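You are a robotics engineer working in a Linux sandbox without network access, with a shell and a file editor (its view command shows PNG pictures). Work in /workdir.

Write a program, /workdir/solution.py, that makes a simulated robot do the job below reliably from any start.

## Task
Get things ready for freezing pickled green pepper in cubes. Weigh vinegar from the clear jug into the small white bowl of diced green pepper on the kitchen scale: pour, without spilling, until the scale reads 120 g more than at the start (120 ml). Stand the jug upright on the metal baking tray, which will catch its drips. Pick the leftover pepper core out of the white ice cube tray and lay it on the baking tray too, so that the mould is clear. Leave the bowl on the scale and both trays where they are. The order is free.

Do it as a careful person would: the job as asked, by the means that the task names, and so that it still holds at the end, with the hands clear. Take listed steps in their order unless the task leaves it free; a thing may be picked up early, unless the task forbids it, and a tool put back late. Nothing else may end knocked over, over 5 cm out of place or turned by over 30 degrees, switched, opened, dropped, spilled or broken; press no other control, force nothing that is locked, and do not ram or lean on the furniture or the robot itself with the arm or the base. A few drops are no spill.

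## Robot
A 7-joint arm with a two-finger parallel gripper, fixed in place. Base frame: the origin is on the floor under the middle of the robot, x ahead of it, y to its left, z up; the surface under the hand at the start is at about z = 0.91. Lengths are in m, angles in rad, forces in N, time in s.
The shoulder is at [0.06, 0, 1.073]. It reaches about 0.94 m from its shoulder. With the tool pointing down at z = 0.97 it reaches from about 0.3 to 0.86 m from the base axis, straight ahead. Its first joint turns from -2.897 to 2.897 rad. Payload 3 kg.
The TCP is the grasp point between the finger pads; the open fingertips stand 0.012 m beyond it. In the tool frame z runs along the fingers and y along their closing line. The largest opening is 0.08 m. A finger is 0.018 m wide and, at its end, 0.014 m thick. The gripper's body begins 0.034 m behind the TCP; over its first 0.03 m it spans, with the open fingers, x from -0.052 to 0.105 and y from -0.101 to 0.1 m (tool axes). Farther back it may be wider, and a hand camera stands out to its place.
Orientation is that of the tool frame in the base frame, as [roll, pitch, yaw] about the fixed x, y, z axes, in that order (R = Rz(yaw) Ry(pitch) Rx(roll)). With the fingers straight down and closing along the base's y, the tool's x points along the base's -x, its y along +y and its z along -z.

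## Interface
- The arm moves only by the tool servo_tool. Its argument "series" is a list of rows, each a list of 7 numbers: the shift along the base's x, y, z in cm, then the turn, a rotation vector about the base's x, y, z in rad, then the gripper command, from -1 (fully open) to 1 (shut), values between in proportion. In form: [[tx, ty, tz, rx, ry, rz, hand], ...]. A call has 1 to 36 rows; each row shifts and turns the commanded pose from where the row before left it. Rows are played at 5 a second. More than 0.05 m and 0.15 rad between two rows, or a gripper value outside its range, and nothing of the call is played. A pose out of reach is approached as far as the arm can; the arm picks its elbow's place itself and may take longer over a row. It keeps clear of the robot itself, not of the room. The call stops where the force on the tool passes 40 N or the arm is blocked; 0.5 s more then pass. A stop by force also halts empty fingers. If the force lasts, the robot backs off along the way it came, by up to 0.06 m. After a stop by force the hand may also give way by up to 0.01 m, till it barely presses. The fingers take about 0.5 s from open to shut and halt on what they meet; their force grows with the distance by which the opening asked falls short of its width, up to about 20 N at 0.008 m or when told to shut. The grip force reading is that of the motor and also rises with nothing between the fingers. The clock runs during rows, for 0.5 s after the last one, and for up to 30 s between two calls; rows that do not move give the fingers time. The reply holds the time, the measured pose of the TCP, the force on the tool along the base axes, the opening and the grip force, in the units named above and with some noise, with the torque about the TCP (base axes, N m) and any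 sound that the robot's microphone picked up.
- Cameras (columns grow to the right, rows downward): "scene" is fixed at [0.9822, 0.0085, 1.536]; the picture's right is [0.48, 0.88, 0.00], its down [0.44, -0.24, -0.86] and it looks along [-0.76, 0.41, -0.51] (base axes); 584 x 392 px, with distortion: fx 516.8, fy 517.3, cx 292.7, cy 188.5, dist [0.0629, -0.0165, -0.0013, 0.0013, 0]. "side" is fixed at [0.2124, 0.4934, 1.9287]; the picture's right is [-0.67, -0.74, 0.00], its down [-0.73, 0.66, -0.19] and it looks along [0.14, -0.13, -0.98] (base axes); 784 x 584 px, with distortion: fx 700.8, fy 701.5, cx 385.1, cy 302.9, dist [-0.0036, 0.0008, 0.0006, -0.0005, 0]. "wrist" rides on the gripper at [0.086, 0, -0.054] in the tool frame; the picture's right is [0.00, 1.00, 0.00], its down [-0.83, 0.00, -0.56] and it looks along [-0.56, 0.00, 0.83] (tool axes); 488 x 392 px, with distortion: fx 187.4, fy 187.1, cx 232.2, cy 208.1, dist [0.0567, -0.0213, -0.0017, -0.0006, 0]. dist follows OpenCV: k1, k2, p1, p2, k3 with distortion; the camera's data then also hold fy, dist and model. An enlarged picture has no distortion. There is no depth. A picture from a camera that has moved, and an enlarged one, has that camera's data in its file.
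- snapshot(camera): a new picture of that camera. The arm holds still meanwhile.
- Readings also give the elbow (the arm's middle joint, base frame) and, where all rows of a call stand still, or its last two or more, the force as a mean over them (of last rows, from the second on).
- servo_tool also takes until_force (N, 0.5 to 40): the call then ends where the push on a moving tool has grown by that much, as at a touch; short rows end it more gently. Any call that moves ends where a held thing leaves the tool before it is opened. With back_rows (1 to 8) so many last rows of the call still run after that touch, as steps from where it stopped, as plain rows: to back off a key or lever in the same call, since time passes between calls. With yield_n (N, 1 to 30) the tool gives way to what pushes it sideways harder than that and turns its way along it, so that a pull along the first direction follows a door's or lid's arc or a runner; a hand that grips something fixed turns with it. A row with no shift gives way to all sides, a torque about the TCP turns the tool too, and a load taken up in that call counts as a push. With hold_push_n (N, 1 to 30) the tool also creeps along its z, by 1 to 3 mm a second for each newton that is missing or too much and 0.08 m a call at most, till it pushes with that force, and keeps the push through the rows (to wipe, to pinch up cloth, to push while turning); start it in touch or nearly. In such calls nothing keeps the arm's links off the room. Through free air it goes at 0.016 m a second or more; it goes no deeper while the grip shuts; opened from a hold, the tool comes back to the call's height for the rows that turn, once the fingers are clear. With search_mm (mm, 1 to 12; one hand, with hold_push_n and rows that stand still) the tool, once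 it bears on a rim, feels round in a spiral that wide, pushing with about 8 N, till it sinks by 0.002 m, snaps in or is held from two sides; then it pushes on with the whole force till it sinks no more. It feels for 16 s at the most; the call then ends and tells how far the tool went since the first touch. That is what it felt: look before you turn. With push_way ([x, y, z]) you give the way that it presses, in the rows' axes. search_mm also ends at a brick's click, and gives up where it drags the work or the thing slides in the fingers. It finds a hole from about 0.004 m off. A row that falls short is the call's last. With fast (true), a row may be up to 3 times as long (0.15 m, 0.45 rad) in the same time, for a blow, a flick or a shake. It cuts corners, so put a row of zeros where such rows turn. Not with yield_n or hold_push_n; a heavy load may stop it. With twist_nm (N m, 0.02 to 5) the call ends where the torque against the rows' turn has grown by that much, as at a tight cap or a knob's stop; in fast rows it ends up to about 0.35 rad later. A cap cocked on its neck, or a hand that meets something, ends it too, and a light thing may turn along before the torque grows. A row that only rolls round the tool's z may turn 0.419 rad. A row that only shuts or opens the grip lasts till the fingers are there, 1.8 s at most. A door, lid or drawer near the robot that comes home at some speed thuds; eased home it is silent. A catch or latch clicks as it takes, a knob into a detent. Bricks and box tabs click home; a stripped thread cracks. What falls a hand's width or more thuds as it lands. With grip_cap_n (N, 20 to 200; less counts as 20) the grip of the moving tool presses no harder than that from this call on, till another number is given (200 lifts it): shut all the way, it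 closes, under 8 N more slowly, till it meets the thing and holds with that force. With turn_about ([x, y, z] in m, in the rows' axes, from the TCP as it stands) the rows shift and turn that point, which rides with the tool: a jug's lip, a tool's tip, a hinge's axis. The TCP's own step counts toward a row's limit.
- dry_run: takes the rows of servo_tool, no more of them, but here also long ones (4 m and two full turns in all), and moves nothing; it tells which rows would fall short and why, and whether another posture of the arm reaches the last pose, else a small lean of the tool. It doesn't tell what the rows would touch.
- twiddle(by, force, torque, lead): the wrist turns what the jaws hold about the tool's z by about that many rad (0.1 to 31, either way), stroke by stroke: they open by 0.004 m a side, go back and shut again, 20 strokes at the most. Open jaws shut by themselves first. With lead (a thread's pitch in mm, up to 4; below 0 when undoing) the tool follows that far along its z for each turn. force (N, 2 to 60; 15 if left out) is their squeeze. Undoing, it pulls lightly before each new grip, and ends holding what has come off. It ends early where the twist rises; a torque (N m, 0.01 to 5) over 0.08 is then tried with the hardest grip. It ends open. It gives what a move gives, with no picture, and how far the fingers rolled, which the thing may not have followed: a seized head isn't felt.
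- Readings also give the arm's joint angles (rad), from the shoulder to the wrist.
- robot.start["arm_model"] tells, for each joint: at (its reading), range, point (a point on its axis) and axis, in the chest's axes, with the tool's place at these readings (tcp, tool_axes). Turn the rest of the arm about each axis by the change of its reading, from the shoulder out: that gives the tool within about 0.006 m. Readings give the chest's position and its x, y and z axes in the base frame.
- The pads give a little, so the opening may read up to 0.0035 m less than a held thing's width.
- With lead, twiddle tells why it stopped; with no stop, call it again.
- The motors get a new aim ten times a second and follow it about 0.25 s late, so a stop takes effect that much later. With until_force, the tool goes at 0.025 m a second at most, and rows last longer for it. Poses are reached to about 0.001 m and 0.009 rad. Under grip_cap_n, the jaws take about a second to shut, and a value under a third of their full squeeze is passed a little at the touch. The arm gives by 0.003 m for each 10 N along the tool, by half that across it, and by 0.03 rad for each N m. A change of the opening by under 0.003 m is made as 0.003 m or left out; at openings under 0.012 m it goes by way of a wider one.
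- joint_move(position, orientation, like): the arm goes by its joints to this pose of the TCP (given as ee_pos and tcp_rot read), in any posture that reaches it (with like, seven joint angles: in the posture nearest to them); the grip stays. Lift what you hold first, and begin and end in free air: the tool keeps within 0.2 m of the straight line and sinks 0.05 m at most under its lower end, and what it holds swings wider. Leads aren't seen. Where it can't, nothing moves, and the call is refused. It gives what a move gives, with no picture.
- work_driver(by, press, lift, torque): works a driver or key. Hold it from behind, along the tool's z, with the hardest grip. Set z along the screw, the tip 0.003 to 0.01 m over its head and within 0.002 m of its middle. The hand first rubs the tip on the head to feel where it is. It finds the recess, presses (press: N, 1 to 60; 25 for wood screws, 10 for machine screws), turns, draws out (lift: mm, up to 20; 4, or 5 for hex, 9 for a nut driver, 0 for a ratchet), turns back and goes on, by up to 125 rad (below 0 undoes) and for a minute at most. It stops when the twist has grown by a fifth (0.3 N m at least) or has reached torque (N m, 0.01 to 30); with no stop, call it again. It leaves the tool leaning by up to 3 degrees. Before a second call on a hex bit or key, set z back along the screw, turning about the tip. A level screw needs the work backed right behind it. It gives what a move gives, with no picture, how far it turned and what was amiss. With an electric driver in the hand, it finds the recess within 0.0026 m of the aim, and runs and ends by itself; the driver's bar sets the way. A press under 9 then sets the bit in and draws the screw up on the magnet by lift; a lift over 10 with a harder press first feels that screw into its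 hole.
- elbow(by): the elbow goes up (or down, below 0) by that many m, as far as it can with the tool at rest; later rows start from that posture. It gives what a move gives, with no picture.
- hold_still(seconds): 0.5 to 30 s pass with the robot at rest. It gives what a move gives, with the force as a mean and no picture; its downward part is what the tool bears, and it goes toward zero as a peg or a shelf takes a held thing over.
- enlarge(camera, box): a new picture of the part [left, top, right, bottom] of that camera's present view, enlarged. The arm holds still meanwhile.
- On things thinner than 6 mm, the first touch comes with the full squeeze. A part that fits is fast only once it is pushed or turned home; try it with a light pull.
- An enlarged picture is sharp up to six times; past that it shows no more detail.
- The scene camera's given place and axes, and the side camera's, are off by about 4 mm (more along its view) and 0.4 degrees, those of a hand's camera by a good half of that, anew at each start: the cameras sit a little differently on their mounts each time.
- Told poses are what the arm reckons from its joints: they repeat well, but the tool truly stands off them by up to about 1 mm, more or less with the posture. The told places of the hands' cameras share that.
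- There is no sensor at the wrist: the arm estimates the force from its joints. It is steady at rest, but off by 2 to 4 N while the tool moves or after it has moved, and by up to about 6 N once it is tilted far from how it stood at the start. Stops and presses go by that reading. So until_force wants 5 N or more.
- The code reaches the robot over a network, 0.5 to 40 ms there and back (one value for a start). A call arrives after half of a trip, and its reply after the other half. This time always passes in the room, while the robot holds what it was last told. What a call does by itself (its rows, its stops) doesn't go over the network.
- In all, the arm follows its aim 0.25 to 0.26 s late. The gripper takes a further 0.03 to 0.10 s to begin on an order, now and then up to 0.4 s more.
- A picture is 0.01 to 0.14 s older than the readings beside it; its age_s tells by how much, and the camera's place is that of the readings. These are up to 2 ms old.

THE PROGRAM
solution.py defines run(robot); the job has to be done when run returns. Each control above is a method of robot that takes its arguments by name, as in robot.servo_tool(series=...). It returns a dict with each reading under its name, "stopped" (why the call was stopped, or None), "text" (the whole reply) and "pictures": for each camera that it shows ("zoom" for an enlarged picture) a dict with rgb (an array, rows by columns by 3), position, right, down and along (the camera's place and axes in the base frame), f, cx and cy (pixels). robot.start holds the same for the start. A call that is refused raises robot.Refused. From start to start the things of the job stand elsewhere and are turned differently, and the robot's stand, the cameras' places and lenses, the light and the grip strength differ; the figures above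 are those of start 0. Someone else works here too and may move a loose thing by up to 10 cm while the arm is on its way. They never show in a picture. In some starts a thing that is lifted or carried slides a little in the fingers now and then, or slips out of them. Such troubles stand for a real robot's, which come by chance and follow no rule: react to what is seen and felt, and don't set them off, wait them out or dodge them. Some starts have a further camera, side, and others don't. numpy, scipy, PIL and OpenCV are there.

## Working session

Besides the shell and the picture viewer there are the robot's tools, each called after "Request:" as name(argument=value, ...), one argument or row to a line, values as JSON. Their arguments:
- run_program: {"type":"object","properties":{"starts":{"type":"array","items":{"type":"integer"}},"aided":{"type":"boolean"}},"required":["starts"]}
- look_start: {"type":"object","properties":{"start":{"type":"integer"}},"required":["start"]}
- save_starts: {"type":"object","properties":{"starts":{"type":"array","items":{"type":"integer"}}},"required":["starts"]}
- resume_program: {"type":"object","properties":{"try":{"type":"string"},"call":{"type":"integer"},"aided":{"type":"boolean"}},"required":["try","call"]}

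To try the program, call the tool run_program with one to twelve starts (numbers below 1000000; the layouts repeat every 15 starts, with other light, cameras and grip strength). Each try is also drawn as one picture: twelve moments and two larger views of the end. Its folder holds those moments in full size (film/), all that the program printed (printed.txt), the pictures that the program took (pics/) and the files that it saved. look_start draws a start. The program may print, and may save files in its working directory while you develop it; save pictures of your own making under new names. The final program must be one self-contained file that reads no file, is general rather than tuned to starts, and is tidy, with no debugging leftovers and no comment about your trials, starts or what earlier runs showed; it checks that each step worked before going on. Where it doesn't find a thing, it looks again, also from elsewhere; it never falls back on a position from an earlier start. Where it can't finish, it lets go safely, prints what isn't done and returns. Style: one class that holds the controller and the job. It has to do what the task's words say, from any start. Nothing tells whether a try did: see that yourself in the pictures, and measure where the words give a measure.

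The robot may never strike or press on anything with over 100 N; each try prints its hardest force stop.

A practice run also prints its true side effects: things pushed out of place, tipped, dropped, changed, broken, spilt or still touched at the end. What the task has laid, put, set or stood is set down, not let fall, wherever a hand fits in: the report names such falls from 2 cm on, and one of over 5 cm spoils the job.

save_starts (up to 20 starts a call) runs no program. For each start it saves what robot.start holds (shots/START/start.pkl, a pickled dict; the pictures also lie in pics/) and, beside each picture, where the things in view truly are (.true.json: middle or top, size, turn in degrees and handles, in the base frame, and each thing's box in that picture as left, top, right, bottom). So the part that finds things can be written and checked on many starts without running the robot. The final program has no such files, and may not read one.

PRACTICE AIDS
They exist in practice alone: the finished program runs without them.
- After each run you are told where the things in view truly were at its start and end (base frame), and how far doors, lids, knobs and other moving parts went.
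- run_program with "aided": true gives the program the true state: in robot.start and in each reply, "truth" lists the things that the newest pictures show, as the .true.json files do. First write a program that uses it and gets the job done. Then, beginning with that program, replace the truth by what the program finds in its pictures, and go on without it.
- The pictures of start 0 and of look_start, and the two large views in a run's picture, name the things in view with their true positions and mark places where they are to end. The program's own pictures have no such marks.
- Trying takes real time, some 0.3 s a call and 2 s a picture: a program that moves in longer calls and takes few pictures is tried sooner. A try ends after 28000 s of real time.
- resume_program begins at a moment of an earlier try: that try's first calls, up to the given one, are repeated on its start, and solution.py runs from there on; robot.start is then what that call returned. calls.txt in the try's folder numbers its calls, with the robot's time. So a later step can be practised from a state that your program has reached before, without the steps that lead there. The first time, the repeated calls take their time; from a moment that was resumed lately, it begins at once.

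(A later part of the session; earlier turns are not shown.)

```bash
cd /workdir && sed -n 330,680p sol.py
```

```text
            self.move(point(plan(position), OVER_JUG - 0.01))
        if position[2] < COUNTER + TRAVEL - 0.005 or axes[2, 2] < 0.999:
            self.move(point(self.drawn_in(plan(position)), TRAVEL), frame(plan(axes[:, 0])))

    def travel(self, place, heading, height):
        """Takes the empty hand over the top of everything to above a place."""
        self.rise()
        level = max(height, TRAVEL)
        if abs(self.swing_angle(place, heading)) > 0.2:
            self.move(point(self.sheltered(plan(self.pose()[0])), TRAVEL))
            self.swing(point(self.sheltered(place), level), heading)
        self.move(point(self.drawn_in(place), level), frame(heading))
        self.move(point(place, height), frame(heading))

    def gap_to(self, name, place, heading):
        """How far the body of the upright hand stays from the middle of a thing."""
        local = (self.places.get(name, self.shoulder + 9) - place) / heading
        return np.hypot(np.maximum(abs(local.real - 0.034) - 0.086, 0), np.maximum(abs(local.imag) - 0.1, 0))

    def has_room(self, place, heading):
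        """Whether the upright hand, working low at this place, stays off its joint stops, the wall and the bottle."""
        low, high = self.wrist_range
        corners = place + heading * np.array([-0.052 - 0.1j, -0.052 + 0.1j, 0.11 - 0.1j, 0.11 + 0.1j])
        return (low + 0.25 < self.wrist_angle(place, heading) < high - 0.25
                and ((corners - self.places["scale"]) / self.headings["scale"]).real.max() < 0.135
                and self.gap_to("bottle", place, heading) > 0.042)

    def reaches(self, place, heading, *heights):
        """Whether the upright hand gets to each of these heights over a place."""
        shifts = np.diff([self.pose()[0], *(point(place, height) for height in heights)], axis=0)
        rows = [self.row(shifts[0], UP * self.swing_angle(place, heading)), *map(self.row, shifts[1:])]
        return self.robot.dry_run(series=rows)["text"].startswith("every row is in reach")

    # Looking

    def snapshot(self, camera):
        return self.robot.snapshot(camera=camera)["pictures"][camera]

    def enlarge(self, camera, points):
        """An enlarged picture that spans the points, or the whole view if they lie outside it."""
        view = dict(self.cameras[camera])
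        if camera == "wrist":
            position, axes = self.pose()
            view.update({key: axes @ vector for key, vector in self.mount.items()})
            view["position"] += position
        pixels = np.clip(project(view, points).reshape(-1, 2), 0, view["rgb"].shape[1::-1])
        low, high = pixels.min(0), pixels.max(0)
        if (high - low).min() < 12:
            return self.snapshot(camera)
        return self.robot.enlarge(camera=camera, box=[int(x) for x in (*low, *high)])["pictures"]["zoom"]

    def close_up(self, camera, place, height, radius):
        return self.enlarge(camera, point(circle(radius, place), height))

    def lies_on(self, name, place, length, width):
        local = (place - self.places[name]) / self.headings[name]
        return abs(local.real) < length / 2 and abs(local.imag) < width / 2

    def floor_at(self, place):
        if self.lies_on("mould", place, 0.27, 0.105):
            return MOULD_TOP
        return TRAY_FLOOR if self.lies_on("tray", place, 0.3, 0.21) else 0.0

    def matches(self, name, pictures, near, reach, heading=None):
        """The (fit, place, heading) at which a thing's outline may lie, the best first."""
        parts, period, _ = SHAPES[name]
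        if name == "jug":
            parts = [part + UP * min(self.floor_at(near), TRAY_FLOOR) for part in parts]
        outline = np.hstack(parts)
        headings = spin(np.arange(0, period, 5)) if heading is None else heading * spin(np.arange(-10, 11, 5))
        turns = np.outer(np.radians(np.arange(0, period if heading is None else 1, 3)), (0, 0, 1))

        def outline_at(poses):
            x, y, yaw = poses.T[..., None, None]
            return point(x + 1j * y + plan(outline) * np.exp(1j * yaw), outline[..., 2])

        target = point(near, outline[0, 0, 2])
        gauges = [[edge_gauge(picture, target, tolerance) for tolerance in (0.002, 0.0006)] for picture in pictures]
        found = []
        for start in scan(pictures, parts, near, reach, headings):
            fits = []
            for rough, fine in gauges:
                pose = climb(rough, outline_at, start, (0.003, 0.003, 0.04))
                pose = climb(fine, outline_at, pose, (0.001, 0.001, 0.015))
                turn = turns[fine(outline_at(pose + turns)).mean(-1).argmax()]
                pose = climb(fine, outline_at, pose + turn, (0.001, 0.001, 0.015))
                fits.append(overall_fit(fine(outline_at(pose[None]))[0]))
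            place = complex(*pose[:2])
            if name != "jug" or abs(place - self.places["scale"]) > 0.1 and abs(place - self.middle()) < 0.45:
                found.append((np.mean(fits), place, np.exp(1j * pose[2])))
        return sorted(found, key=lambda match: -match[0])

    def accept(self, name, matches):
        """Notes the best match as the thing's place, if it fits well enough."""
        fit, place, heading = max(matches, key=lambda match: match[0], default=(0, 0, 0))
        if fit > SHAPES[name][2]:
            self.places[name], self.headings[name] = place, heading
        return fit > SHAPES[name][2]

    def sightings(self, name, place, camera="wrist", reach=0.12, heading=None):
        """The matches of a thing in a close-up of what lies around a place."""
        outline = np.hstack(SHAPES[name][0])
        picture = self.close_up(camera, place, outline[0, 0, 2], np.abs(plan(outline)).max() + 0.7 * reach)
        return [match for match in self.matches(name, [picture], place, reach, heading)
                if name != "jug" or vinegar_share(picture, match[1]) > 0.15]

    def update(self, name, **options):
        """Looks for a thing around the place where it was last seen; tells whether it is there."""
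        return self.accept(name, self.sightings(name, self.places[name], **options))

    def find_again(self, name):
        """Finds a thing anew without moving the arm. A far camera is believed only if it shows a real move."""
        known = self.places[name]
        for camera in self.camera_order():
            if self.update(name, camera=camera):
                if camera != "wrist" and abs(self.places[name] - known) < 0.015:
                    self.places[name] = known
                return
        raise RuntimeError(f"no camera shows the {name}")

    def camera_order(self):
        return sorted(self.cameras, key=lambda camera: camera != "wrist")

    def hover(self, place, height=TRAVEL):
        """Holds the open hand so that its camera looks down at a place from the robot's side."""
        self.opening = 0.08
        self.travel(self.sheltered(place), -self.headings["scale"], height)

    def middle(self):
        return (2 * self.places["tray"] + self.places["mould"] + self.places["scale"]) / 4

    def lookouts(self):
        """Takes the hand to one high place over the counter after another."""
        for offset in (-0.03 - 0.04j, 0.12 - 0.14j, 0.1 + 0.1j, -0.08 - 0.2j, -0.1 + 0.1j):
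            self.hover(self.middle() + offset * self.headings["scale"], OVERVIEW)
            yield

    def locate(self, name):
        """Finds a thing from right above it: where it was last seen, or else where other views suggest."""
        def leads():
            if name in self.places:
                yield self.places[name]
            for _ in self.lookouts():
                pictures = [self.snapshot("scene"), self.snapshot("wrist")]
                yield from (place for _, place, _ in self.matches(name, pictures, self.middle(), 0.45)[:4])

        tried = []
        for place in leads():
            if any(abs(place - earlier) < 0.02 for earlier in tried):
                continue
            tried.append(place)
            found = []
            for offset in (0, 0.07 + 0.07j, 0.07 - 0.07j):
                self.hover(place + offset * self.headings["scale"], TRAVEL if name == "jug" else TRAVEL + 0.06)
                found += self.sightings(name, place)
                if not found or any(fit > 0.4 for fit, _, _ in found):
                    break
            if self.accept(name, found):
                return
        raise RuntimeError(f"the {name} is not to be seen")

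    def find_bottle(self):
        """Notes where the tall red bottle stands, which the hand has to keep away from."""
        places, votes = square(self.middle(), 0.6, 0.005), 0
        for picture in (*self.cameras.values(), *map(self.snapshot, self.cameras)):
            for height in np.arange(-0.095, 0.24, 0.01):
                view, seen = top_view(picture, places, height)
                weight = np.interp(height, (-0.05, 0, 0.1, 0.17, 0.19), (-1, 1, 1, 2, -2))
                votes = votes + weight * (is_red(view) & seen)
        votes = ndimage.gaussian_filter(votes, 2)
        if votes.max() > 10:
            self.places["bottle"] = places.flat[votes.argmax()]

    def find_core(self, picture, near, reach):
        """The place and axis of a red collar that has a green stem by it, or None."""
        height = self.floor_at(near) + 0.018
        for _ in range(2):
            places = square(near, reach, 0.001)
            view, seen = top_view(picture, places, height)
            red = cv2.morphologyEx(np.uint8(is_red(view) & seen), cv2.MORPH_CLOSE, np.ones((5, 5)))
            green, collars = places[is_green(view) & seen], []
            for contour in cv2.findContours(red, cv2.RETR_EXTERNAL, cv2.CHAIN_APPROX_NONE)[0]:
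                hull = cv2.moments(cv2.convexHull(contour))
                if 150 < hull["m00"] < 2600:
                    place = places[0, 0] + 0.001 * complex(hull["m10"], hull["m01"]) / hull["m00"]
                    across = np.sqrt(complex(hull["mu20"] - hull["mu02"], 2 * hull["mu11"]) + 1e-9)
                    collars.append((np.sum(np.abs(green - place) < 0.04), place, 1j * unit(across)))
            stem, near, axis = max(collars, key=lambda collar: collar[0], default=(0, 0, 0))
            if stem < 25:
                return None
            height, reach = self.floor_at(near) + 0.018, 0.06
        self.places["core"] = near
        return near, axis

    def locate_core(self):
        """Finds the core from right above it, and returns its place and axis."""
        def leads():
            yield self.places.get("core", self.places["mould"])
            for _ in self.lookouts():
                for camera in self.camera_order():
                    found = self.find_core(self.snapshot(camera), self.middle(), 0.5)
                    if found:
                        yield found[0]

        for place in leads():
            for _ in range(3):
                self.hover(place + 0.06 * self.headings["scale"])
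                found = self.find_core(self.close_up("wrist", place, MOULD_TOP, 0.17), place, 0.2)
                if not found:
                    break
                if abs(found[0] - place) < 0.04:
                    return found
                place = found[0]
        raise RuntimeError("the core is not to be seen")

    def read_digits(self, picture):
        """The number of grams that the display shows, or None."""
        facing = self.headings["scale"]
        for count, spacing in ((3, 0.0111), (2, 0.012), (1, 0.012)):
            places = square(self.places["scale"] + facing * DISPLAY, 0.052, spacing / 24, -1j * facing)
            ink = -cv2.GaussianBlur(top_view(picture, places, SCALE_TOP)[0].mean(-1)[::-1], (0, 0), 0.8)
            *digits, letter = (cv2.matchTemplate(ink, glyph, cv2.TM_CCOEFF_NORMED) for glyph in GLYPHS)
            letter[:11] = letter[:, :len(letter) // 2] = 0
            row, column = np.unravel_index(letter.argmax(), letter.shape)
            cells = np.array([[fits[row - 11:row - 4, max(left - 3, 0):max(left + 4, 1)].max() for fits in digits]
                              for left in column - 36 - 24 * np.arange(count + 1)])
            if letter.max() > 0.7 and cells[:-1].max(1).min() > 0.75 and cells[-1].max() < 0.6:
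                return int(cells[:-1].argmax(1) @ 10 ** np.arange(count))
        return None

    def read_scale(self):
        """The first reading that a camera gives and that agrees with the last one, or None."""
        for camera in self.camera_order():
            display = self.places["scale"] + self.headings["scale"] * DISPLAY
            grams = self.read_digits(self.close_up(camera, display, SCALE_TOP, 0.05))
            if grams is not None and (self.grams is None or -15 < grams - self.grams < 45):
                return grams
        return None

    def settle(self):
        """Waits till the scale reads the same twice."""
        last = None
        for attempt in range(8):
            self.state = self.robot.hold_still(seconds=0.5)
            grams = self.read_scale()
            if grams is None and attempt % 2:
                self.find_again("scale")
            if grams is not None and last is not None and abs(grams - last) <= attempt // 3:
                self.grams = grams
                return
            last = grams
        raise RuntimeError("the scale gives no steady reading")

    def survey(self):
        """Finds the scale and the trays, first roughly and then from close by."""
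        pictures = list(self.cameras.values())
        for bearing in (0, -25, 25, -50, None):
            for name in {"scale", "mould", "tray"} - set(self.places):
                self.accept(name, [match for picture in pictures
                                   for match in self.matches(name, [picture], self.shoulder + 0.2, 0.85)])
            if len(self.places) >= 3:
                break
            if bearing is None:
                raise RuntimeError("the scale or a tray is not to be seen")
            self.move(point(self.shoulder + 0.32 * spin(bearing), OVERVIEW), until_force=10)
            pictures = [self.snapshot(camera) for camera in self.cameras]
        next(self.lookouts())
        for name in [name for name in ("scale", "mould", "tray") if not self.update(name)]:
            self.locate(name)
        self.places["bowl"] = self.places["scale"] + 0.02 * self.headings["scale"]
        self.accept("jug", self.matches("jug", [self.snapshot("scene"), self.snapshot("wrist")], self.middle(), 0.45))

    # The core

    def core_spot(self, heading):
        """A place at an end of the tray, not so near the shoulder that the elbow must swing out, nor near the jug."""
        x, y = combinations(np.linspace(-0.085, 0.085, 18), np.linspace(-0.03, 0.03, 7)).T
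        spots = self.places["tray"] + self.headings["tray"] * (x + 1j * y)
        cramped = np.maximum(0.335 - abs(spots - self.shoulder), 0)
        crowded = np.maximum(0.11 - self.gap_to("jug", spots, heading), 0)
        awkward = 0.3 * abs(y) - abs(x) + 0.02 * abs(spots - self.places["mould"])
        return spots[np.argmin(20 * cramped + 5 * crowded + awkward)]

    def jug_spot(self):
        """The place on the tray at the other end from the core."""
        spots = self.places["tray"] + self.headings["tray"] * np.array([-0.06, 0.06])
        return spots[np.argmax(abs(spots - self.places.get("core", self.shoulder)))]

    def pick_core(self):
        place, axis = self.locate_core()
        heading = axis * np.copysign(1, (axis / -self.headings["scale"]).real)
        height = self.floor_at(place) + 0.018
        self.opening = 0.064
        self.travel(place, heading, height + 0.07)
        found = self.find_core(self.close_up("wrist", place, height, 0.06), place, 0.06)
        if not found or abs(found[0] - place) > 0.015:
            raise RuntimeError("the core has moved")
        place = found[0]
        self.move(point(place, height + 0.04))
        self.descend(place, height)
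        # The core is soft: close in small steps, and stop at the first firm touch.
        self.opening = 0.053
        while self.state["gripper_force"] < 5 and self.opening > 0.015:
            self.set_opening(self.opening - 0.0032)
        self.held = "core"
        self.move(point(place, CARRY_CORE), speed=0.05)
        if not self.holds_something():
            raise RuntimeError("the core did not come up")

    def holds_something(self):
        return self.state["width"] > max(self.opening + 0.0008, 0.012) and self.state["gripper_force"] > 2

    def lay_core(self):
        spot = self.core_spot(plan(self.pose()[1][:, 0]))
        self.move(point(spot, CARRY_CORE), speed=0.12)
        self.move(point(spot, TRAY_FLOOR + 0.042), speed=0.08)
        if not self.holds_something():
            raise RuntimeError("the core slipped out")
        self.places["core"] = spot
        self.release_here(TRAY_FLOOR + 0.016)

    def release_here(self, lowest):
        """Lowers the hand till what it holds touches down, and opens it."""
        self.move(point(plan(self.pose()[0]), lowest), speed=0.02, until_force=5)
        self.set_opening(0.064)
        self.held = None
        self.rise()

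    def core_is_on_tray(self):
        place, _ = self.locate_core()
        self.update("tray")
        return self.lies_on("tray", place, 0.24, 0.15) and abs(place - self.jug_spot()) > 0.1

    def clear_mould(self):
        self.find_again("tray")
        self.pick_core()
        self.lay_core()
        if not self.core_is_on_tray():
            raise RuntimeError("the core lies off the tray")

    # The jug

    def handle_pose(self, turn=1):
        """The place and heading of the hand on the jug's handle, were the jug turned by so much."""
        spout = self.headings["jug"] * turn
        return self.places["jug"] + spout * HANDLE[0], spout

    def rim_pose(self, bearing, side, turn=1):
        """The same for a pinch on its rim, at a bearing from the spout."""
        outward = self.headings["jug"] * spin(bearing) * turn
        return self.places["jug"] + 0.057 * outward, side * outward
```

```bash
cd /workdir && sed -n 680,1000p sol.py; cat aid.py
```

```text
        return self.places["jug"] + 0.057 * outward, side * outward

    def come_to_jug(self, pose_of, opening, height, vinegar_in_view):
        """Brings the fingers around a part of the jug, making sure on the way that it still stands there."""
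        self.opening = opening
        place, heading = pose_of()
        self.travel(self.drawn_in(place), heading, TRAVEL + 0.02)
        if not self.update("jug", reach=0.012, heading=self.headings["jug"]):
            raise RuntimeError("the jug has moved")
        place, heading = pose_of()
        self.move(point(place, OVER_JUG), frame(heading))
        self.move(point(place, 0.168))
        if vinegar_share(self.snapshot("wrist"), self.places["jug"]) < vinegar_in_view:
            raise RuntimeError("the jug has moved")
        self.descend(place, self.floor_at(self.places["jug"]) + height)

    def turn_jug(self):
        """Takes the jug by its rim and turns it till the hand can get at its handle."""
        choices = []
        for bearing, side, angle in combinations(np.r_[-130:-49:20, 50:131:20], (-1, 1), np.arange(-180, 181, 15)):
            path = [self.rim_pose(bearing, 1j * side, turn) for turn in spin(np.linspace(0, angle, 7))]
            handle = self.handle_pose(spin(angle))
            rolls = np.diff([self.wrist_angle(*pose) for pose in path])
            if abs(angle) > 20 and np.abs(rolls).max() < 1 and all(self.has_room(*pose) for pose in (*path, handle)):
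                stretch = max(abs(place - self.shoulder) for place, _ in path) + abs(handle[0] - self.shoulder)
                later_turn = self.wrist_angle(self.staging_place(), self.pouring_heading()) - self.wrist_angle(*handle)
                choices.append((stretch + 0.02 * (abs(np.radians(angle)) + abs(later_turn)), bearing, 1j * side, angle))
        for _, bearing, side, angle in sorted(choices, key=lambda choice: choice[0])[:40]:
            if all(self.reaches(*self.rim_pose(bearing, side, turn), OVER_JUG, 0.127) for turn in (1, spin(angle))):
                break
        else:
            raise RuntimeError("the jug stands where the hand cannot take it")
        self.come_to_jug(lambda: self.rim_pose(bearing, side), 0.036, 0.127, 0.15)
        self.set_opening(0, grip_cap_n=200)
        if self.state["width"] < 0.001:
            raise RuntimeError("the fingers missed the jug's rim")
        position = self.pose()[0]
        self.move(position + 0.012 * UP, speed=0.03)
        axis = point(self.places["jug"], position[2] - COUNTER) - position
        self.play(self.steps(np.zeros(3), UP * np.radians(angle), 1, 0.4), turn_about=axis.tolist())
        self.move(point(plan(self.pose()[0]), position[2] - COUNTER), speed=0.02)
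        self.set_opening(0.036)

    def grip_jug(self):
        self.locate("jug")
        self.find_bottle()
        for turns_left in (2, 1, 0):
            if self.has_room(*self.handle_pose()) and self.reaches(*self.handle_pose(), CARRY_JUG, HANDLE[2]):
                break
            if not turns_left:
                raise RuntimeError("the jug's handle is out of reach")
            self.turn_jug()
            self.locate("jug")
        self.come_to_jug(self.handle_pose, 0.064, HANDLE[2], 0.75)
        self.set_opening(0, grip_cap_n=20)
        if self.state["width"] < 0.017:
            # The fingers have met under the top of the handle.
            self.set_opening(0.05)
            self.move(self.pose()[0] + 0.005 * UP)
            self.set_opening(0, grip_cap_n=20)
        if not 0.017 < self.state["width"] < 0.026:
            raise RuntimeError("the fingers missed the jug's handle")
        self.held = "jug"

    def jug_points(self, points, holds, axes):
        """Where points of the held jug are from the TCP, for each of the holds."""
        pitch, ahead, above, beside = np.moveaxis(holds, -1, 0).reshape(4, *holds.shape[:-1], *[1] * (points.ndim - 1))
        x, y, z = np.moveaxis(points - HANDLE, -1, 0)
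        cos, sin = np.cos(np.radians(pitch)), np.sin(np.radians(pitch))
        return np.stack([cos * x + sin * z + ahead, y + beside, cos * z - sin * x + above], -1) @ axes.T

    def measure_hold(self, pitch, leeway):
        """Fits the jug's rim in the hand camera's picture, expecting about this pitch; tells whether it showed."""
        if not self.holds_something():
            raise RuntimeError("the jug slipped out")
        position, axes = self.pose()
        expected = np.r_[pitch, self.hold[1:]]
        extremes = expected + np.outer((-leeway, leeway), (1, 0, 0, 0))
        picture = self.enlarge("wrist", position + self.jug_points(JUG_RIM * [1.25, 1.25, 1], extremes, axes))
        rough, fine = (edge_gauge(picture, position - 0.06 * axes[:, 2], tolerance) for tolerance in (0.0012, 0.0005))

        def rim_at(holds):
            return position + self.jug_points(JUG_RIM, holds, axes)

        slides, sideways = np.arange(-0.012, 0.007, 0.003), np.arange(-0.004, 0.005, 0.002)
        holds = expected + combinations(np.arange(-leeway, leeway + 1, 1.5), slides, slides, sideways)
        ratings = rough(rim_at(holds)).mean(-1)
        seeds = [part[ratings[part].argmax()] for part in np.array_split(np.arange(len(holds)), 5)]
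        holds = np.array([climb(fine, rim_at, holds[seed], (0.8, 0.0015, 0.0015, 0.0015)) for seed in seeds])
        fits = [overall_fit(ratings) for ratings in fine(rim_at(holds))]
        if max(fits) > 0.22:
            self.hold = holds[np.argmax(fits)]
        return max(fits) > 0.22

    def check_hold(self):
        """Follows the jug in the fingers, and calls for a new grip if it has slid far with much left to pour."""
        if self.measure_hold(self.hold[0], 9) and self.hold[1:3] @ (0.6, 0.8) < -0.017 and self.goal - self.grams > 40:
            raise RuntimeError("the jug is sliding out of the fingers")

    def jug_offset(self, local, axes, pitch=None):
        """From the TCP to a point of the jug, at its present pitch in the hand or another one."""
        return self.jug_points(local, np.array([self.hold[0] if pitch is None else pitch, *self.hold[1:3], 0]), axes)

    def pouring_heading(self):
        """Across the arm and along the display, so that the jug does not hide it."""
        return unit(self.places["bowl"] - 0.11j * self.headings["scale"] - self.shoulder) * spin(80)

    def staging_place(self):
        return self.places["bowl"] + self.pouring_heading() * (-0.25 + 0.11j)

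    def lift_jug(self):
        """Lifts the jug, which pivots in the light grip, and lets it settle at a pitch that suits pouring."""
        position, axes = self.pose()
        lip = self.places["jug"] + self.headings["jug"] * LIP[0]
        nearest = min(abs(self.places.get(name, lip + 1) - lip) for name in ("bowl", "bottle"))
        ahead = np.clip(nearest - 0.08, 0, 0.05 if self.floor_at(self.places["jug"]) else 0.025)
        self.hold = np.array([23, -0.005, -0.004, 0])
        self.move(position + axes @ [ahead, 0, 0.035], speed=0.025)
        self.move(position + axes @ [ahead, 0, 0.075], speed=0.02)
        self.move(point(plan(self.pose()[0]), CARRY_JUG), speed=0.06)
        stage, heading = point(self.staging_place(), CARRY_JUG), self.pouring_heading()
        self.move(stage, speed=0.08)
        self.swing(stage, heading)
        lean = 44
        self.hold[0] += lean
        for _ in range(4):
            self.move(stage, frame(heading, -lean), turn_speed=0.2)
            if self.measure_hold(self.hold[0], 18) and self.hold[0] > 66:
                self.set_opening(0, grip_cap_n=200)
                return
            more = np.clip(71 - self.hold[0], 3, 12)
            lean, self.hold[0] = lean + more, self.hold[0] + more
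        raise RuntimeError("the jug does not hang as it should")

    def pouring_pose(self, pitch):
        """The pose, at a pitch of the hand, with the lip over the bowl and the jug's belly clear of its rim."""
        heading, tilt = self.pouring_heading(), np.radians(pitch + self.hold[0])
        axes = frame(heading, pitch, -10)
        lip = point(self.places["bowl"] - 0.015 * heading, BOWL_RIM + 0.02 + 0.045 / np.tan(min(tilt, 1.4)))
        return lip - self.jug_offset(LIP, axes), axes

    def come_to_bowl(self):
        self.find_again("bowl")
        self.pitch = 45 - self.hold[0]
        position, axes = self.pouring_pose(self.pitch)
        self.move(point(plan(self.pose()[0]), position[2] - COUNTER), axes, 0.08, 0.2)
        self.move(position, speed=0.08)
        self.check_hold()
        self.update("bowl")
        self.pitch = self.brink - 5 - self.hold[0]
        self.aim = self.pouring_pose(self.pitch)
        self.move(*self.aim, 0.08, 0.2)

    def tilt_by(self, degrees):
        """Tilts the jug about its lip, from the last aim so that the noise of the readings stays out of the flow."""
        self.pitch += degrees
        (start, start_axes), self.aim = self.aim, self.pouring_pose(self.pitch)
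        self.play(self.steps(self.aim[0] - start, Rotation.from_matrix(self.aim[1] @ start_axes.T).as_rotvec(), 0.1, 0.4))

    def pour_portion(self):
        """Pours most of what is missing, or the last of it, steering the flow by the display."""
        first, clock, flow = self.grams, self.state["clock"], 0.0
        reserve = 24 if self.goal - first > 35 else 0.5
        for count in range(1, 80):
            missing = self.goal - self.grams
            if missing <= reserve + 0.6 * flow or self.pitch + self.hold[0] > 100:
                break
            wanted = np.clip(missing / 5, 1.2, 8)
            flowing = self.grams > first + 1
            self.tilt_by(max(0.045 * wanted + 0.1 * (wanted - flow), -1) if flowing else np.clip(missing / 50, 0.3, 2))
            grams = self.read_scale()
            if grams is None:
                break
            flow += 0.45 * ((grams - self.grams) / (self.state["clock"] - clock) - flow)
            self.grams, clock = grams, self.state["clock"]
            if flowing:
                self.brink = self.pitch + self.hold[0]
            if count % 8 == 0 and missing > 40:
                self.check_hold()

    def pour(self):
        """Pours in portions, since the scale reads true only once the vinegar has come to rest."""
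        self.come_to_bowl()
        for _ in range(8):
            self.pour_portion()
            self.tilt_by(-5)
            self.settle()
            if self.grams >= self.goal - 1:
                return
            if self.pitch + self.hold[0] > 94:
                break
            self.check_hold()
            self.tilt_by(4)
        raise RuntimeError("too little vinegar came out")

    def stand_jug(self):
        """Carries the jug to the tray, sets the front of its base down and draws it upright over that edge."""
        if self.aim:
            self.move(*self.pouring_pose(45 - self.hold[0]), 0.1, 0.4)
            self.aim = None
        heading, lean = unit(plan(self.pose()[1][:, 1])) / 1j, max(self.hold[0] - 40, 0)
        axes = frame(heading, -lean)
        level = max(self.pose()[0][2] - COUNTER, CARRY_JUG)
        self.move(point(plan(self.pose()[0]), level), speed=0.06)
        self.move(point(self.staging_place(), level), speed=0.08)
        self.move(None, axes, turn_speed=0.25)
        self.find_again("tray")
        self.find_core(self.close_up("wrist", self.places["tray"], TRAY_FLOOR, 0.17), self.places["tray"], 0.17)
        spot = self.jug_spot()
        shares = np.linspace(1, 0, 19)
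        toes = point(spot + (TOE[0] + 0.015 * shares) * heading, TRAY_FLOOR - 0.001 + 0.005 * shares)
        self.move(toes[0] + 0.046 * UP - self.jug_offset(TOE, axes), speed=0.08)
        self.set_opening(0, grip_cap_n=20)
        self.measure_hold(self.hold[0], 12)
        pitches = lean + shares * (self.hold[0] - lean)
        path = [toe - self.jug_offset(TOE, axes, pitch) for toe, pitch in zip(toes, pitches)]
        self.move(path[0], speed=0.04)
        self.play([self.row(shift) for shift in np.diff(path, axis=0)])
        self.places["jug"], self.headings["jug"] = spot, heading
        self.set_opening(0.06)
        self.held = None
        self.move(self.pose()[0] + 0.07 * axes[:, 2], speed=0.08)
        self.rise()

    def jug_is_on_tray(self):
        self.locate("jug")
        self.update("tray")
        return self.lies_on("tray", self.places["jug"], 0.175, 0.085)

    def weigh_vinegar(self):
        self.hover(self.places["scale"] - 0.1 * self.headings["scale"])
        self.find_again("scale")
        self.settle()
        self.goal = self.goal or self.grams + AMOUNT
        thirsty = self.grams < self.goal - 2
        if thirsty or not self.jug_is_on_tray():
            self.grip_jug()
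            self.lift_jug()
            if thirsty:
                self.pour()
            self.stand_jug()
            if not self.jug_is_on_tray():
                raise RuntimeError("the jug stands off the tray")

    # The job

    def let_go(self):
        """Sets down whatever the hand still holds, and draws the hand back."""
        if self.held == "jug" and self.holds_something():
            try:
                self.stand_jug()
            except RuntimeError:
                self.move(point(self.staging_place(), CARRY_JUG), speed=0.05, until_force=10)
                self.release_here(HANDLE[2])
        elif self.held == "core" and self.holds_something():
            self.release_here(0.016)
        self.held = self.aim = None
        self.set_opening(max(self.opening, 0.045))
        self.rise()

    def attempt(self, step, tries):
        """Runs a step till it works; returns its last trouble if it never does."""
        for _ in range(tries):
            try:
                step()
                return None
            except (RuntimeError, self.robot.Refused) as error:
                trouble = error
            try:
                self.let_go()
            except (RuntimeError, self.robot.Refused):
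                pass
        return trouble

    def run(self):
        trouble = self.attempt(self.survey, 3)
        if trouble:
            print(f"Nothing is done: {trouble}.")
            return
        trouble = self.attempt(self.clear_mould, 6)
        if trouble:
            print(f"Not done: the core is not laid on the baking tray ({trouble}).")
        trouble = self.attempt(self.weigh_vinegar, 6)
        if trouble:
            print(f"Not done: weighing the vinegar and standing the jug on the baking tray ({trouble}).")
        if self.goal:
            print(f"The scale reads {self.grams - self.goal + AMOUNT} g more than at the start.")


def run(robot):
    Job(robot).run()


import pickle, traceback, time
cx=lambda t: complex(*t['centre'][:2]); hd=lambda t: np.exp(1j*np.radians(t['yaw']))
class Spy:
    def __init__(s,r):
        s.r=r; s.start=r.start; s.T={}; s.n=0; s.fresh=set(); s.touched=set(); s.Refused=r.Refused; s.clock=0; s.take(r.start); s.lastpics=[]; s.qs=[]
    def take(s,rep):
        s.clock=rep.get('clock',s.clock)
        if 'truth' in rep: s.fresh={t['name'] for t in rep['truth']}
        for t in rep.get('truth',[]):
            old=s.T.get(t['name']); k='centre' if 'centre' in t else 'top'
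            if old and k in old and t['name'] not in('green pepper chunk',*s.touched) and np.linalg.norm(np.subtract(old[k],t[k]))>0.004: print('  MOVED',t['name'],s.n,old[k],t[k])
            s.T[t['name']]=t
    def __getattr__(s,k):
        f=getattr(s.r,k)
        if not callable(f): return f
        def g(**a):
            try: rep=f(**a)
            except s.r.Refused as e: print('  REFUSED',k,e); raise
            s.n+=1
            if k!='dry_run':
                s.take(rep)
                if k in('enlarge','snapshot'): s.lastpics=list(rep['pictures'].values())
                known=('clock','ee_pos','tcp_rot','force','moment','width','gripper_force','joint angles','elbow','chest position','chest axes','mean force',"joints allow a turn about the tool's z of")
                x=[l for l in rep['text'].split('\n') if l.split(':')[0] not in known and not l.startswith(('hardest press','stops so far'))]
                if k in('servo_tool','elbow'):
                    q=np.array(rep['joint angles']); s.qs.append(q)
                    if k=='elbow' or abs(np.sin(q[1:3]).prod())>0.3: print('  ELBOW',k,s.n,q.tolist(),rep['ee_pos'])
                    if k!='elbow' and any('lean' in l or 'thud' in l or 'out of reach' in l for l in x): print('  ALARM',s.n,x)
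                if k in('servo_tool','hold_still') and (x or rep['stopped']): print('  !!',s.n,rep['clock'],str(rep['stopped'])[:80],[l[:150] for l in x if not l.startswith('stopped')],rep['ee_pos'],rep['force'],rep['joint angles'])
            elif not rep['text'].startswith('every'): print('  dry',rep['text'][:100])
            return rep
        return g
class Watched(Job):
    log=[]
    def keep(s,kind,pics,**k):
        s.log.append(dict(kind=kind,pics=pics,T=dict(s.robot.T),pose=s.pose(),clock=s.state['clock'],n=s.robot.n,hold=s.hold.copy(),places=dict(s.places),headings=dict(s.headings),**k))
    def say(s,*a): print(f'[{s.robot.n} {s.robot.clock:.0f}s]',*a)
    def true(s,name):
        T=s.robot.T; n={'scale':'small white bowl','bowl':'small white bowl','mould':'ice cube tray','tray':'baking tray','jug':'measuring jug'}[name]
        if name=='tray' and 'tray' in T: return complex(*T['tray']['top'][:2]),hd(T['tray'])
        if n not in T: return None
        t=T[n]
        if name=='scale': f=hd(t)*-1j; return cx(t)-0.02*f,f
        if name=='jug': return cx(t)-0.0135*hd(t),-hd(t)
        return cx(t),hd(t)
    def matches(s,name,pictures,near,reach,heading=None):
        M=Job.matches(s,name,pictures,near,reach,heading); r=s.true(name); k=360/SHAPES[name][1]
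        s.keep('find',pictures,name=name,near=near,reach=reach,true=r,heading=heading)
        s.say(' match',name,reach,[(round(float(m[0]),2),*((int(1000*abs(m[1]-r[0])),round(np.angle((m[2]/r[1])**k,deg=True)/k)) if r else (int(1000*abs(m[1]-near)),))) for m in M[:3]])
        return M
    def descend(s,place,height):
        if s.robot.lastpics and 'jug' in s.places and height>0.1: s.say(' share',round(vinegar_share(s.robot.lastpics[0],s.places['jug']),2),'true local',np.round(1000*(place-s.true('jug')[0])/s.true('jug')[1],1)); s.keep('share',s.robot.lastpics)
        s.robot.touched.add('measuring jug' if height>0.1 else 'red pepper core'); Job.descend(s,place,height)
    def find_bottle(s):
        Job.find_bottle(s); s.say(' bottle',np.round((s.places.get('bottle',9)-s.places['bowl'])/s.headings['scale'],3))
    def find_core(s,picture,near,reach):
        r=Job.find_core(s,picture,near,reach); t=s.robot.T.get('red pepper core'); s.keep('core',[picture],near=near,reach=reach)
        s.say(' core',r and t and (np.round(1000*(r[0]-cx(t))/hd(t)),round(np.angle((r[1]/hd(t))**2,deg=True)/2)),t and (t['centre'],t['yaw'],t['tilt']), r is not None); return r
    def true_hold(s):
        t=s.robot.T.get('measuring jug')
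        if not t: return np.zeros(4)
        p,G=s.pose(); c=G.T@(t['centre']-p); h=G.T@(t['handles'][0]-p)
        d=c-h; pitch=np.degrees(np.arctan2(-d[2],d[0])-np.arctan2(0.0075,0.0805))
        cands=np.arange(-30,110,0.1); e=[abs(np.degrees(np.arccos((G@frame(pitch=a))[2,2].clip(-1,1)))-t['tilt'])+0.3*abs(a-pitch) for a in cands]; pitch=cands[np.argmin(e)]
        sh=c-frame(pitch=pitch)@(np.array([-0.0145,0,0.0725])-HANDLE)
        return np.array([pitch,sh[0],sh[2],sh[1]])
    def measure_hold(s,pitch,leeway):
        before=s.hold.copy(); fresh=None; r=Job.measure_hold(s,pitch,leeway); t=s.true_hold(); f=lambda h:np.round(h*[1,1e3,1e3,1e3],1).tolist()
        s.keep('hold',s.robot.lastpics,true=t,before=before,pitch=pitch,leeway=leeway,fresh=fresh)
        s.say(' hold',r,'exp',round(pitch,1),'got',f(s.hold),'true',f(t),'slide',round(-1e3*s.hold[1:3]@(.6,.8),1),round(-1e3*t[1:3]@(.6,.8),1),'w',s.state['width']); return r
    def read_digits(s,picture):
        r=Job.read_digits(s,picture)
        if r is None: s.say(' unread'); s.keep('unread',[picture])
        else: print(f'{s.pitch+s.hold[0]:.1f}:{r}',end=' ')
        return r
    def attempt(s,step,tries):
        def watched():
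            try: step()
            except Exception as e: s.say('TROUBLE',repr(e),traceback.extract_tb(e.__traceback__)[-1].name,[f.name for f in traceback.extract_tb(e.__traceback__)][1:]); raise
        return Job.attempt(s,watched,tries)
def wrap(name):
    def f(s,*a,**k):
        print(); l=s.state; s.say(name,'p',l['ee_pos'],'w',l['width'],'g',l['gripper_force'],'F',l['force']); return getattr(Job,name)(s,*a,**k)
    setattr(Watched,name,f)
for n in 'survey pick_core lay_core release_here core_is_on_tray grip_jug turn_jug lift_jug come_to_bowl pour_portion settle stand_jug jug_is_on_tray let_go'.split(): wrap(n)
def run(robot):
    import io,contextlib
    buf=io.StringIO(); t0=time.process_time()
    with contextlib.redirect_stdout(buf):
        j=Watched(Spy(robot))
        try: j.run()
        except Exception: print(traceback.format_exc())
        print('cpu',time.process_time()-t0,'clock',j.robot.clock,'calls',j.robot.n,'qmin',np.min(j.robot.qs or [[0]],0).round(2).tolist(),'qmax',np.max(j.robot.qs or [[0]],0).round(2).tolist())
    open('out.txt','w').write(buf.getvalue())
    print('\n'.join(l[:200] for l in buf.getvalue().split('\n') if any(k in l for k in('TROUBLE','Error','Not done','Nothing','reads','MOVED','ELBOW','ALARM'))))
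    pickle.dump(j.log,open('log.pkl','wb'))
```

```bash
cd /workdir; ls runs | tail -30; cat show.sh; cat runs/026_start18/out.txt | cut -c1-260 | head -120
```

```text
018_start9
019_start9
020_start9
021_start1
021_start10
021_start11
021_start9
022_start10
022_start12
022_start13
022_start14
022_start15
022_start16
022_start17
022_start18
023_start13
023_start15
024_start13
024_start15
025_start1
025_start13
025_start15
026_start10
026_start12
026_start14
026_start18
026_start19
026_start39
026_start54
026_start59
#!/bin/bash
sed "s/np.complex128//g; s/; the commanded pose is now the measured one//" runs/$1/out.txt | grep -v '^$' | cut -c1-${2:-210}

[0 0s] survey p [0.4094, 0.2599, 1.2409] w 0.0801 g 0.0 F [0.0, 0.0, 0.0]
[0 0s]  match scale 0.85 [(0.54, 5, -1), (0.54, 5, -1), (0.43, 35, 176)]
[0 0s]  match scale 0.85 [(0.5, 3, 0), (0.5, 2, 0), (0.31, 1176, 87)]
[0 0s]  match scale 0.85 [(0.78, 9, 0), (0.78, 9, 0), (0.47, 34, -180)]
[0 0s]  match tray 0.85 [(0.72, 6, 0), (0.72, 6, 0), (0.31, 187, -8)]
[0 0s]  match tray 0.85 [(0.75, 2, 0), (0.75, 2, 0), (0.42, 971, 79)]
[0 0s]  match tray 0.85 [(0.82, 8, 0), (0.82, 8, 0), (0.29, 330, -8)]
[0 0s]  match mould 0.85 [(0.58, 494), (0.58, 494), (0.35, 475)]
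[0 0s]  match mould 0.85 [(0.19, 656), (0.18, 774), (0.18, 774)]
[0 0s]  match mould 0.85 [(0.84, 484), (0.84, 484), (0.45, 465)]
[3 10s]  match scale 0.12 [(0.67, 1, 0), (0.67, 1, 0), (0.32, 39, -179)]
[4 10s]  match mould 0.12 [(0.74, 0, 0), (0.74, 0, 0), (0.37, 28, 0)]
[5 10s]  match tray 0.12 [(0.84, 0, -1), (0.84, 0, -1), (0.57, 16, -1)]
[7 10s]  match jug 0.45 [(0.22, 206, 160), (0.22, 117, 6), (0.21, 206, 160)]
[8 10s]  match tray 0.12 [(0.84, 0, 0), (0.83, 0, 0), (0.24, 42, 0)]

[8 10s] pick_core p [0.3072, 0.3818, 1.3005] w 0.0801 g 0.1 F [-0.2, -0.1, 0.8]
[10 15s]  core (np.complex128(4+1j), -7) ([0.147, 0.491, 0.958], -140.0, 21) True
[14 18s]  core (np.complex128(4+1j), 29) ([0.147, 0.491, 0.958], -140.0, 21) True

[22 27s] lay_core p [0.1452, 0.4879, 0.9782] w 0.0395 g 10.0 F [-0.8, 1.8, -1.7]

[24 31s] release_here p [0.3655, 0.3862, 0.9557] w 0.0395 g 9.6 F [-0.3, 2.2, -0.9]
  !! 25 32.9 stopped in row 7: the force on the tool changed by as much as was asked; the com [] [0.3654, 0.3859, 0.9324] [-0.6, 0.3, -0.9] [0.618, 0.051, 0.283, 2.407, -0.021, 0.691, 0.339]

[28 37s] core_is_on_tray p [0.3654, 0.3856, 1.1896] w 0.0644 g 0.1 F [0.5, 0.2, -0.9]
[31 38s]  core (np.complex128(4+1j), 0) ([0.365, 0.385, 0.931], -142.0, 1) True
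[32 38s]  match tray 0.12 [(0.68, 0, 0), (0.68, 0, 0), (0.26, 63, 89)]
[35 41s]  match scale 0.12 [(0.63, 1, 0), (0.63, 1, 0), (0.31, 38, 180)]

[35 41s] settle p [0.3359, 0.5687, 1.1901] w 0.0801 g 0.0 F [-1.8, 0.1, -0.5]
0.0:69 0.0:69 
[39 43s] grip_jug p [0.3359, 0.5687, 1.1901] w 0.0801 g 0.0 F [-1.9, 0.0, -0.5]
[43 46s]  match jug 0.45 [(0.22, 197, 84), (0.22, 244, -65), (0.21, 240, -64)]
[46 50s]  match jug 0.12 [(0.21, 300, -138), (0.13, 223, 178), (0.12, 128, -69)]
[48 51s]  match jug 0.12 [(0.28, 261, 138), (0.21, 271, -3), (0.2, 268, -4)]
[50 52s]  match jug 0.12 [(0.15, 206, 115), (0.15, 153, -43), (0.15, 153, -43)]
[52 55s]  match jug 0.12 [(0.19, 273, 46), (0.17, 283, 57), (0.16, 322, -53)]
[55 58s]  match jug 0.12 [(0.27, 393, 89), (0.26, 393, 89), (0.24, 316, 143)]
[57 59s]  match jug 0.12 [(0.29, 296, 146), (0.29, 296, 146), (0.28, 410, -85)]
[59 61s]  match jug 0.12 [(0.26, 375, -83), (0.26, 375, -83), (0.25, 380, 51)]
[62 61s]  bottle (0.07-0.363j)
[65 68s]  match jug 0.012 [(0.1, 286, 90)]
[65 68s] TROUBLE RuntimeError('the jug has moved') come_to_jug ['weigh_vinegar', 'f', 'grip_jug', 'come_to_jug']

[65 68s] let_go p [0.2616, 0.4849, 1.21] w 0.0641 g 0.1 F [0.5, -0.2, -0.6]
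[70 75s]  match scale 0.12 [(0.61, 0, 0), (0.61, 0, 0), (0.31, 38, 179)]

[70 75s] settle p [0.335, 0.5678, 1.1895] w 0.0801 g 0.1 F [-0.8, -1.1, -1.0]
0.0:69 0.0:69 
[74 78s] grip_jug p [0.335, 0.5677, 1.1895] w 0.0801 g 0.1 F [-0.9, -1.1, -0.8]
[76 79s]  match jug 0.12 [(0.22, 383, -90), (0.22, 383, -90), (0.22, 383, -90)]
[79 81s]  match jug 0.12 [(0.29, 371, -88), (0.29, 373, -88), (0.24, 339, -172)]
[81 82s]  match jug 0.12 [(0.23, 346, -88), (0.23, 346, -88), (0.2, 319, -65)]
[85 84s]  match jug 0.45 [(0.25, 203, 161), (0.24, 116, -5), (0.23, 198, 83)]
[88 88s]  match jug 0.12 [(0.12, 131, -68), (0.11, 204, 96), (0.11, 202, 140)]
[90 90s]  match jug 0.12 [(0.51, 3, -3), (0.51, 3, -3), (0.17, 141, -12)]
[93 90s]  bottle (0.08-0.353j)

[93 90s] turn_jug p [0.4689, 0.4334, 1.1907] w 0.0801 g 0.0 F [-1.0, 0.5, -0.1]
[97 95s]  match jug 0.012 [(0.6, 1, -1)]
[100 97s]  share 0.35 true local (-20.7-52.1j)
[110 111s]  match jug 0.12 [(0.6, 1, -1), (0.59, 1, -1), (0.25, 172, 88)]
[113 115s]  match jug 0.012 [(0.69, 3, -1)]
[116 117s]  share 1.0 true local (-80.1-0.4j)

[118 122s] lift_jug p [0.5029, 0.4412, 1.0357] w 0.0221 g 16.5 F [-1.9, 0.1, 0.2]
  !! 121 128.2 stopped in row 3: the held thing left the tool; the commanded pose is now the me [] [0.5147, 0.4384, 1.1422] [-0.1, -0.1, 0.0] [0.564, 0.232, 0.23, 1.588, -0.051, 1.33, -2.115]
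[121 128s] TROUBLE RuntimeError('stopped in row 3: the held thing left the tool; the commanded pose is now the measured one') play ['weigh_vinegar', 'f', 'lift_jug', 'move', 'play']

[121 128s] let_go p [0.5147, 0.4384, 1.1422] w 0.0087 g 0.0 F [-0.1, -0.1, 0.0]
  MOVED tray 122 [0.315, 0.318, 0.914] [0.311, 0.313, 0.914]
  MOVED baking tray 122 [0.315, 0.318, 0.919] [0.311, 0.313, 0.919]
  MOVED small white bowl 123 [0.421, 0.654, 0.961] [0.407, 0.664, 0.961]
[125 134s]  match scale 0.12 [(0.29, 6, 14), (0.27, 37, -157), (0.27, 37, -157)]
[126 134s]  match scale 0.12 [(0.24, 7, 13), (0.22, 24, -85), (0.2, 33, -162)]
[127 134s]  match scale 0.12 [(0.17, 50, -160), (0.17, 51, -101), (0.16, 52, -106)]
[127 134s] TROUBLE RuntimeError('no camera shows the scale') find_again ['weigh_vinegar', 'find_again']

[127 134s] let_go p [0.3355, 0.5684, 1.1897] w 0.0795 g 0.0 F [-1.9, -1.1, -0.1]
[129 136s]  match scale 0.12 [(0.31, 5, 14), (0.28, 37, -157), (0.26, 18, 5)]
[130 136s]  match scale 0.12 [(0.23, 7, 13), (0.22, 24, -85), (0.22, 10, 8)]
[131 136s]  match scale 0.12 [(0.18, 50, -159), (0.16, 54, -109), (0.16, 35, -21)]
[131 136s] TROUBLE RuntimeError('no camera shows the scale') find_again ['weigh_vinegar', 'find_again']

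[131 136s] let_go p [0.3352, 0.5681, 1.19] w 0.0795 g 0.1 F [-2.0, -0.5, -0.1]
[133 139s]  match scale 0.12 [(0.29, 5, 14), (0.28, 18, 5), (0.28, 37, -157)]
[134 139s]  match scale 0.12 [(0.24, 7, 14), (0.22, 24, -85), (0.21, 10, 8)]
[135 139s]  match scale 0.12 [(0.18, 50, -159), (0.15, 52, -105), (0.14, 46, 51)]
[135 139s] TROUBLE RuntimeError('no camera shows the scale') find_again ['weigh_vinegar', 'find_again']

[135 139s] let_go p [0.3352, 0.5681, 1.19] w 0.0795 g 0.1 F [-2.0, -0.4, -0.1]
[137 142s]  match scale 0.12 [(0.3, 5, 14), (0.27, 37, -160), (0.27, 18, 5)]
[138 142s]  match scale 0.12 [(0.25, 7, 13), (0.22, 24, -84), (0.21, 10, 8)]
[139 142s]  match scale 0.12 [(0.18, 50, -159), (0.17, 34, -22), (0.16, 26, -89)]
[139 142s] TROUBLE RuntimeError('no camera shows the scale') find_again ['weigh_vinegar', 'find_again']

[139 142s] let_go p [0.3352, 0.5681, 1.19] w 0.0795 g 0.1 F [-1.9, -0.5, -0.2]
Not done: weighing the vinegar and standing the jug on the baking tray (no camera shows the scale).
The scale reads 0 g more than at the start.
cpu 27.747401373000002 clock 144.1 calls 140 qmin [0.38, -0.4, -0.09, 1.18, -0.1, 0.69, -2.82] qmax [0.91, 0.42, 0.53, 2.41, 0.13, 1.64, 0.83]
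```

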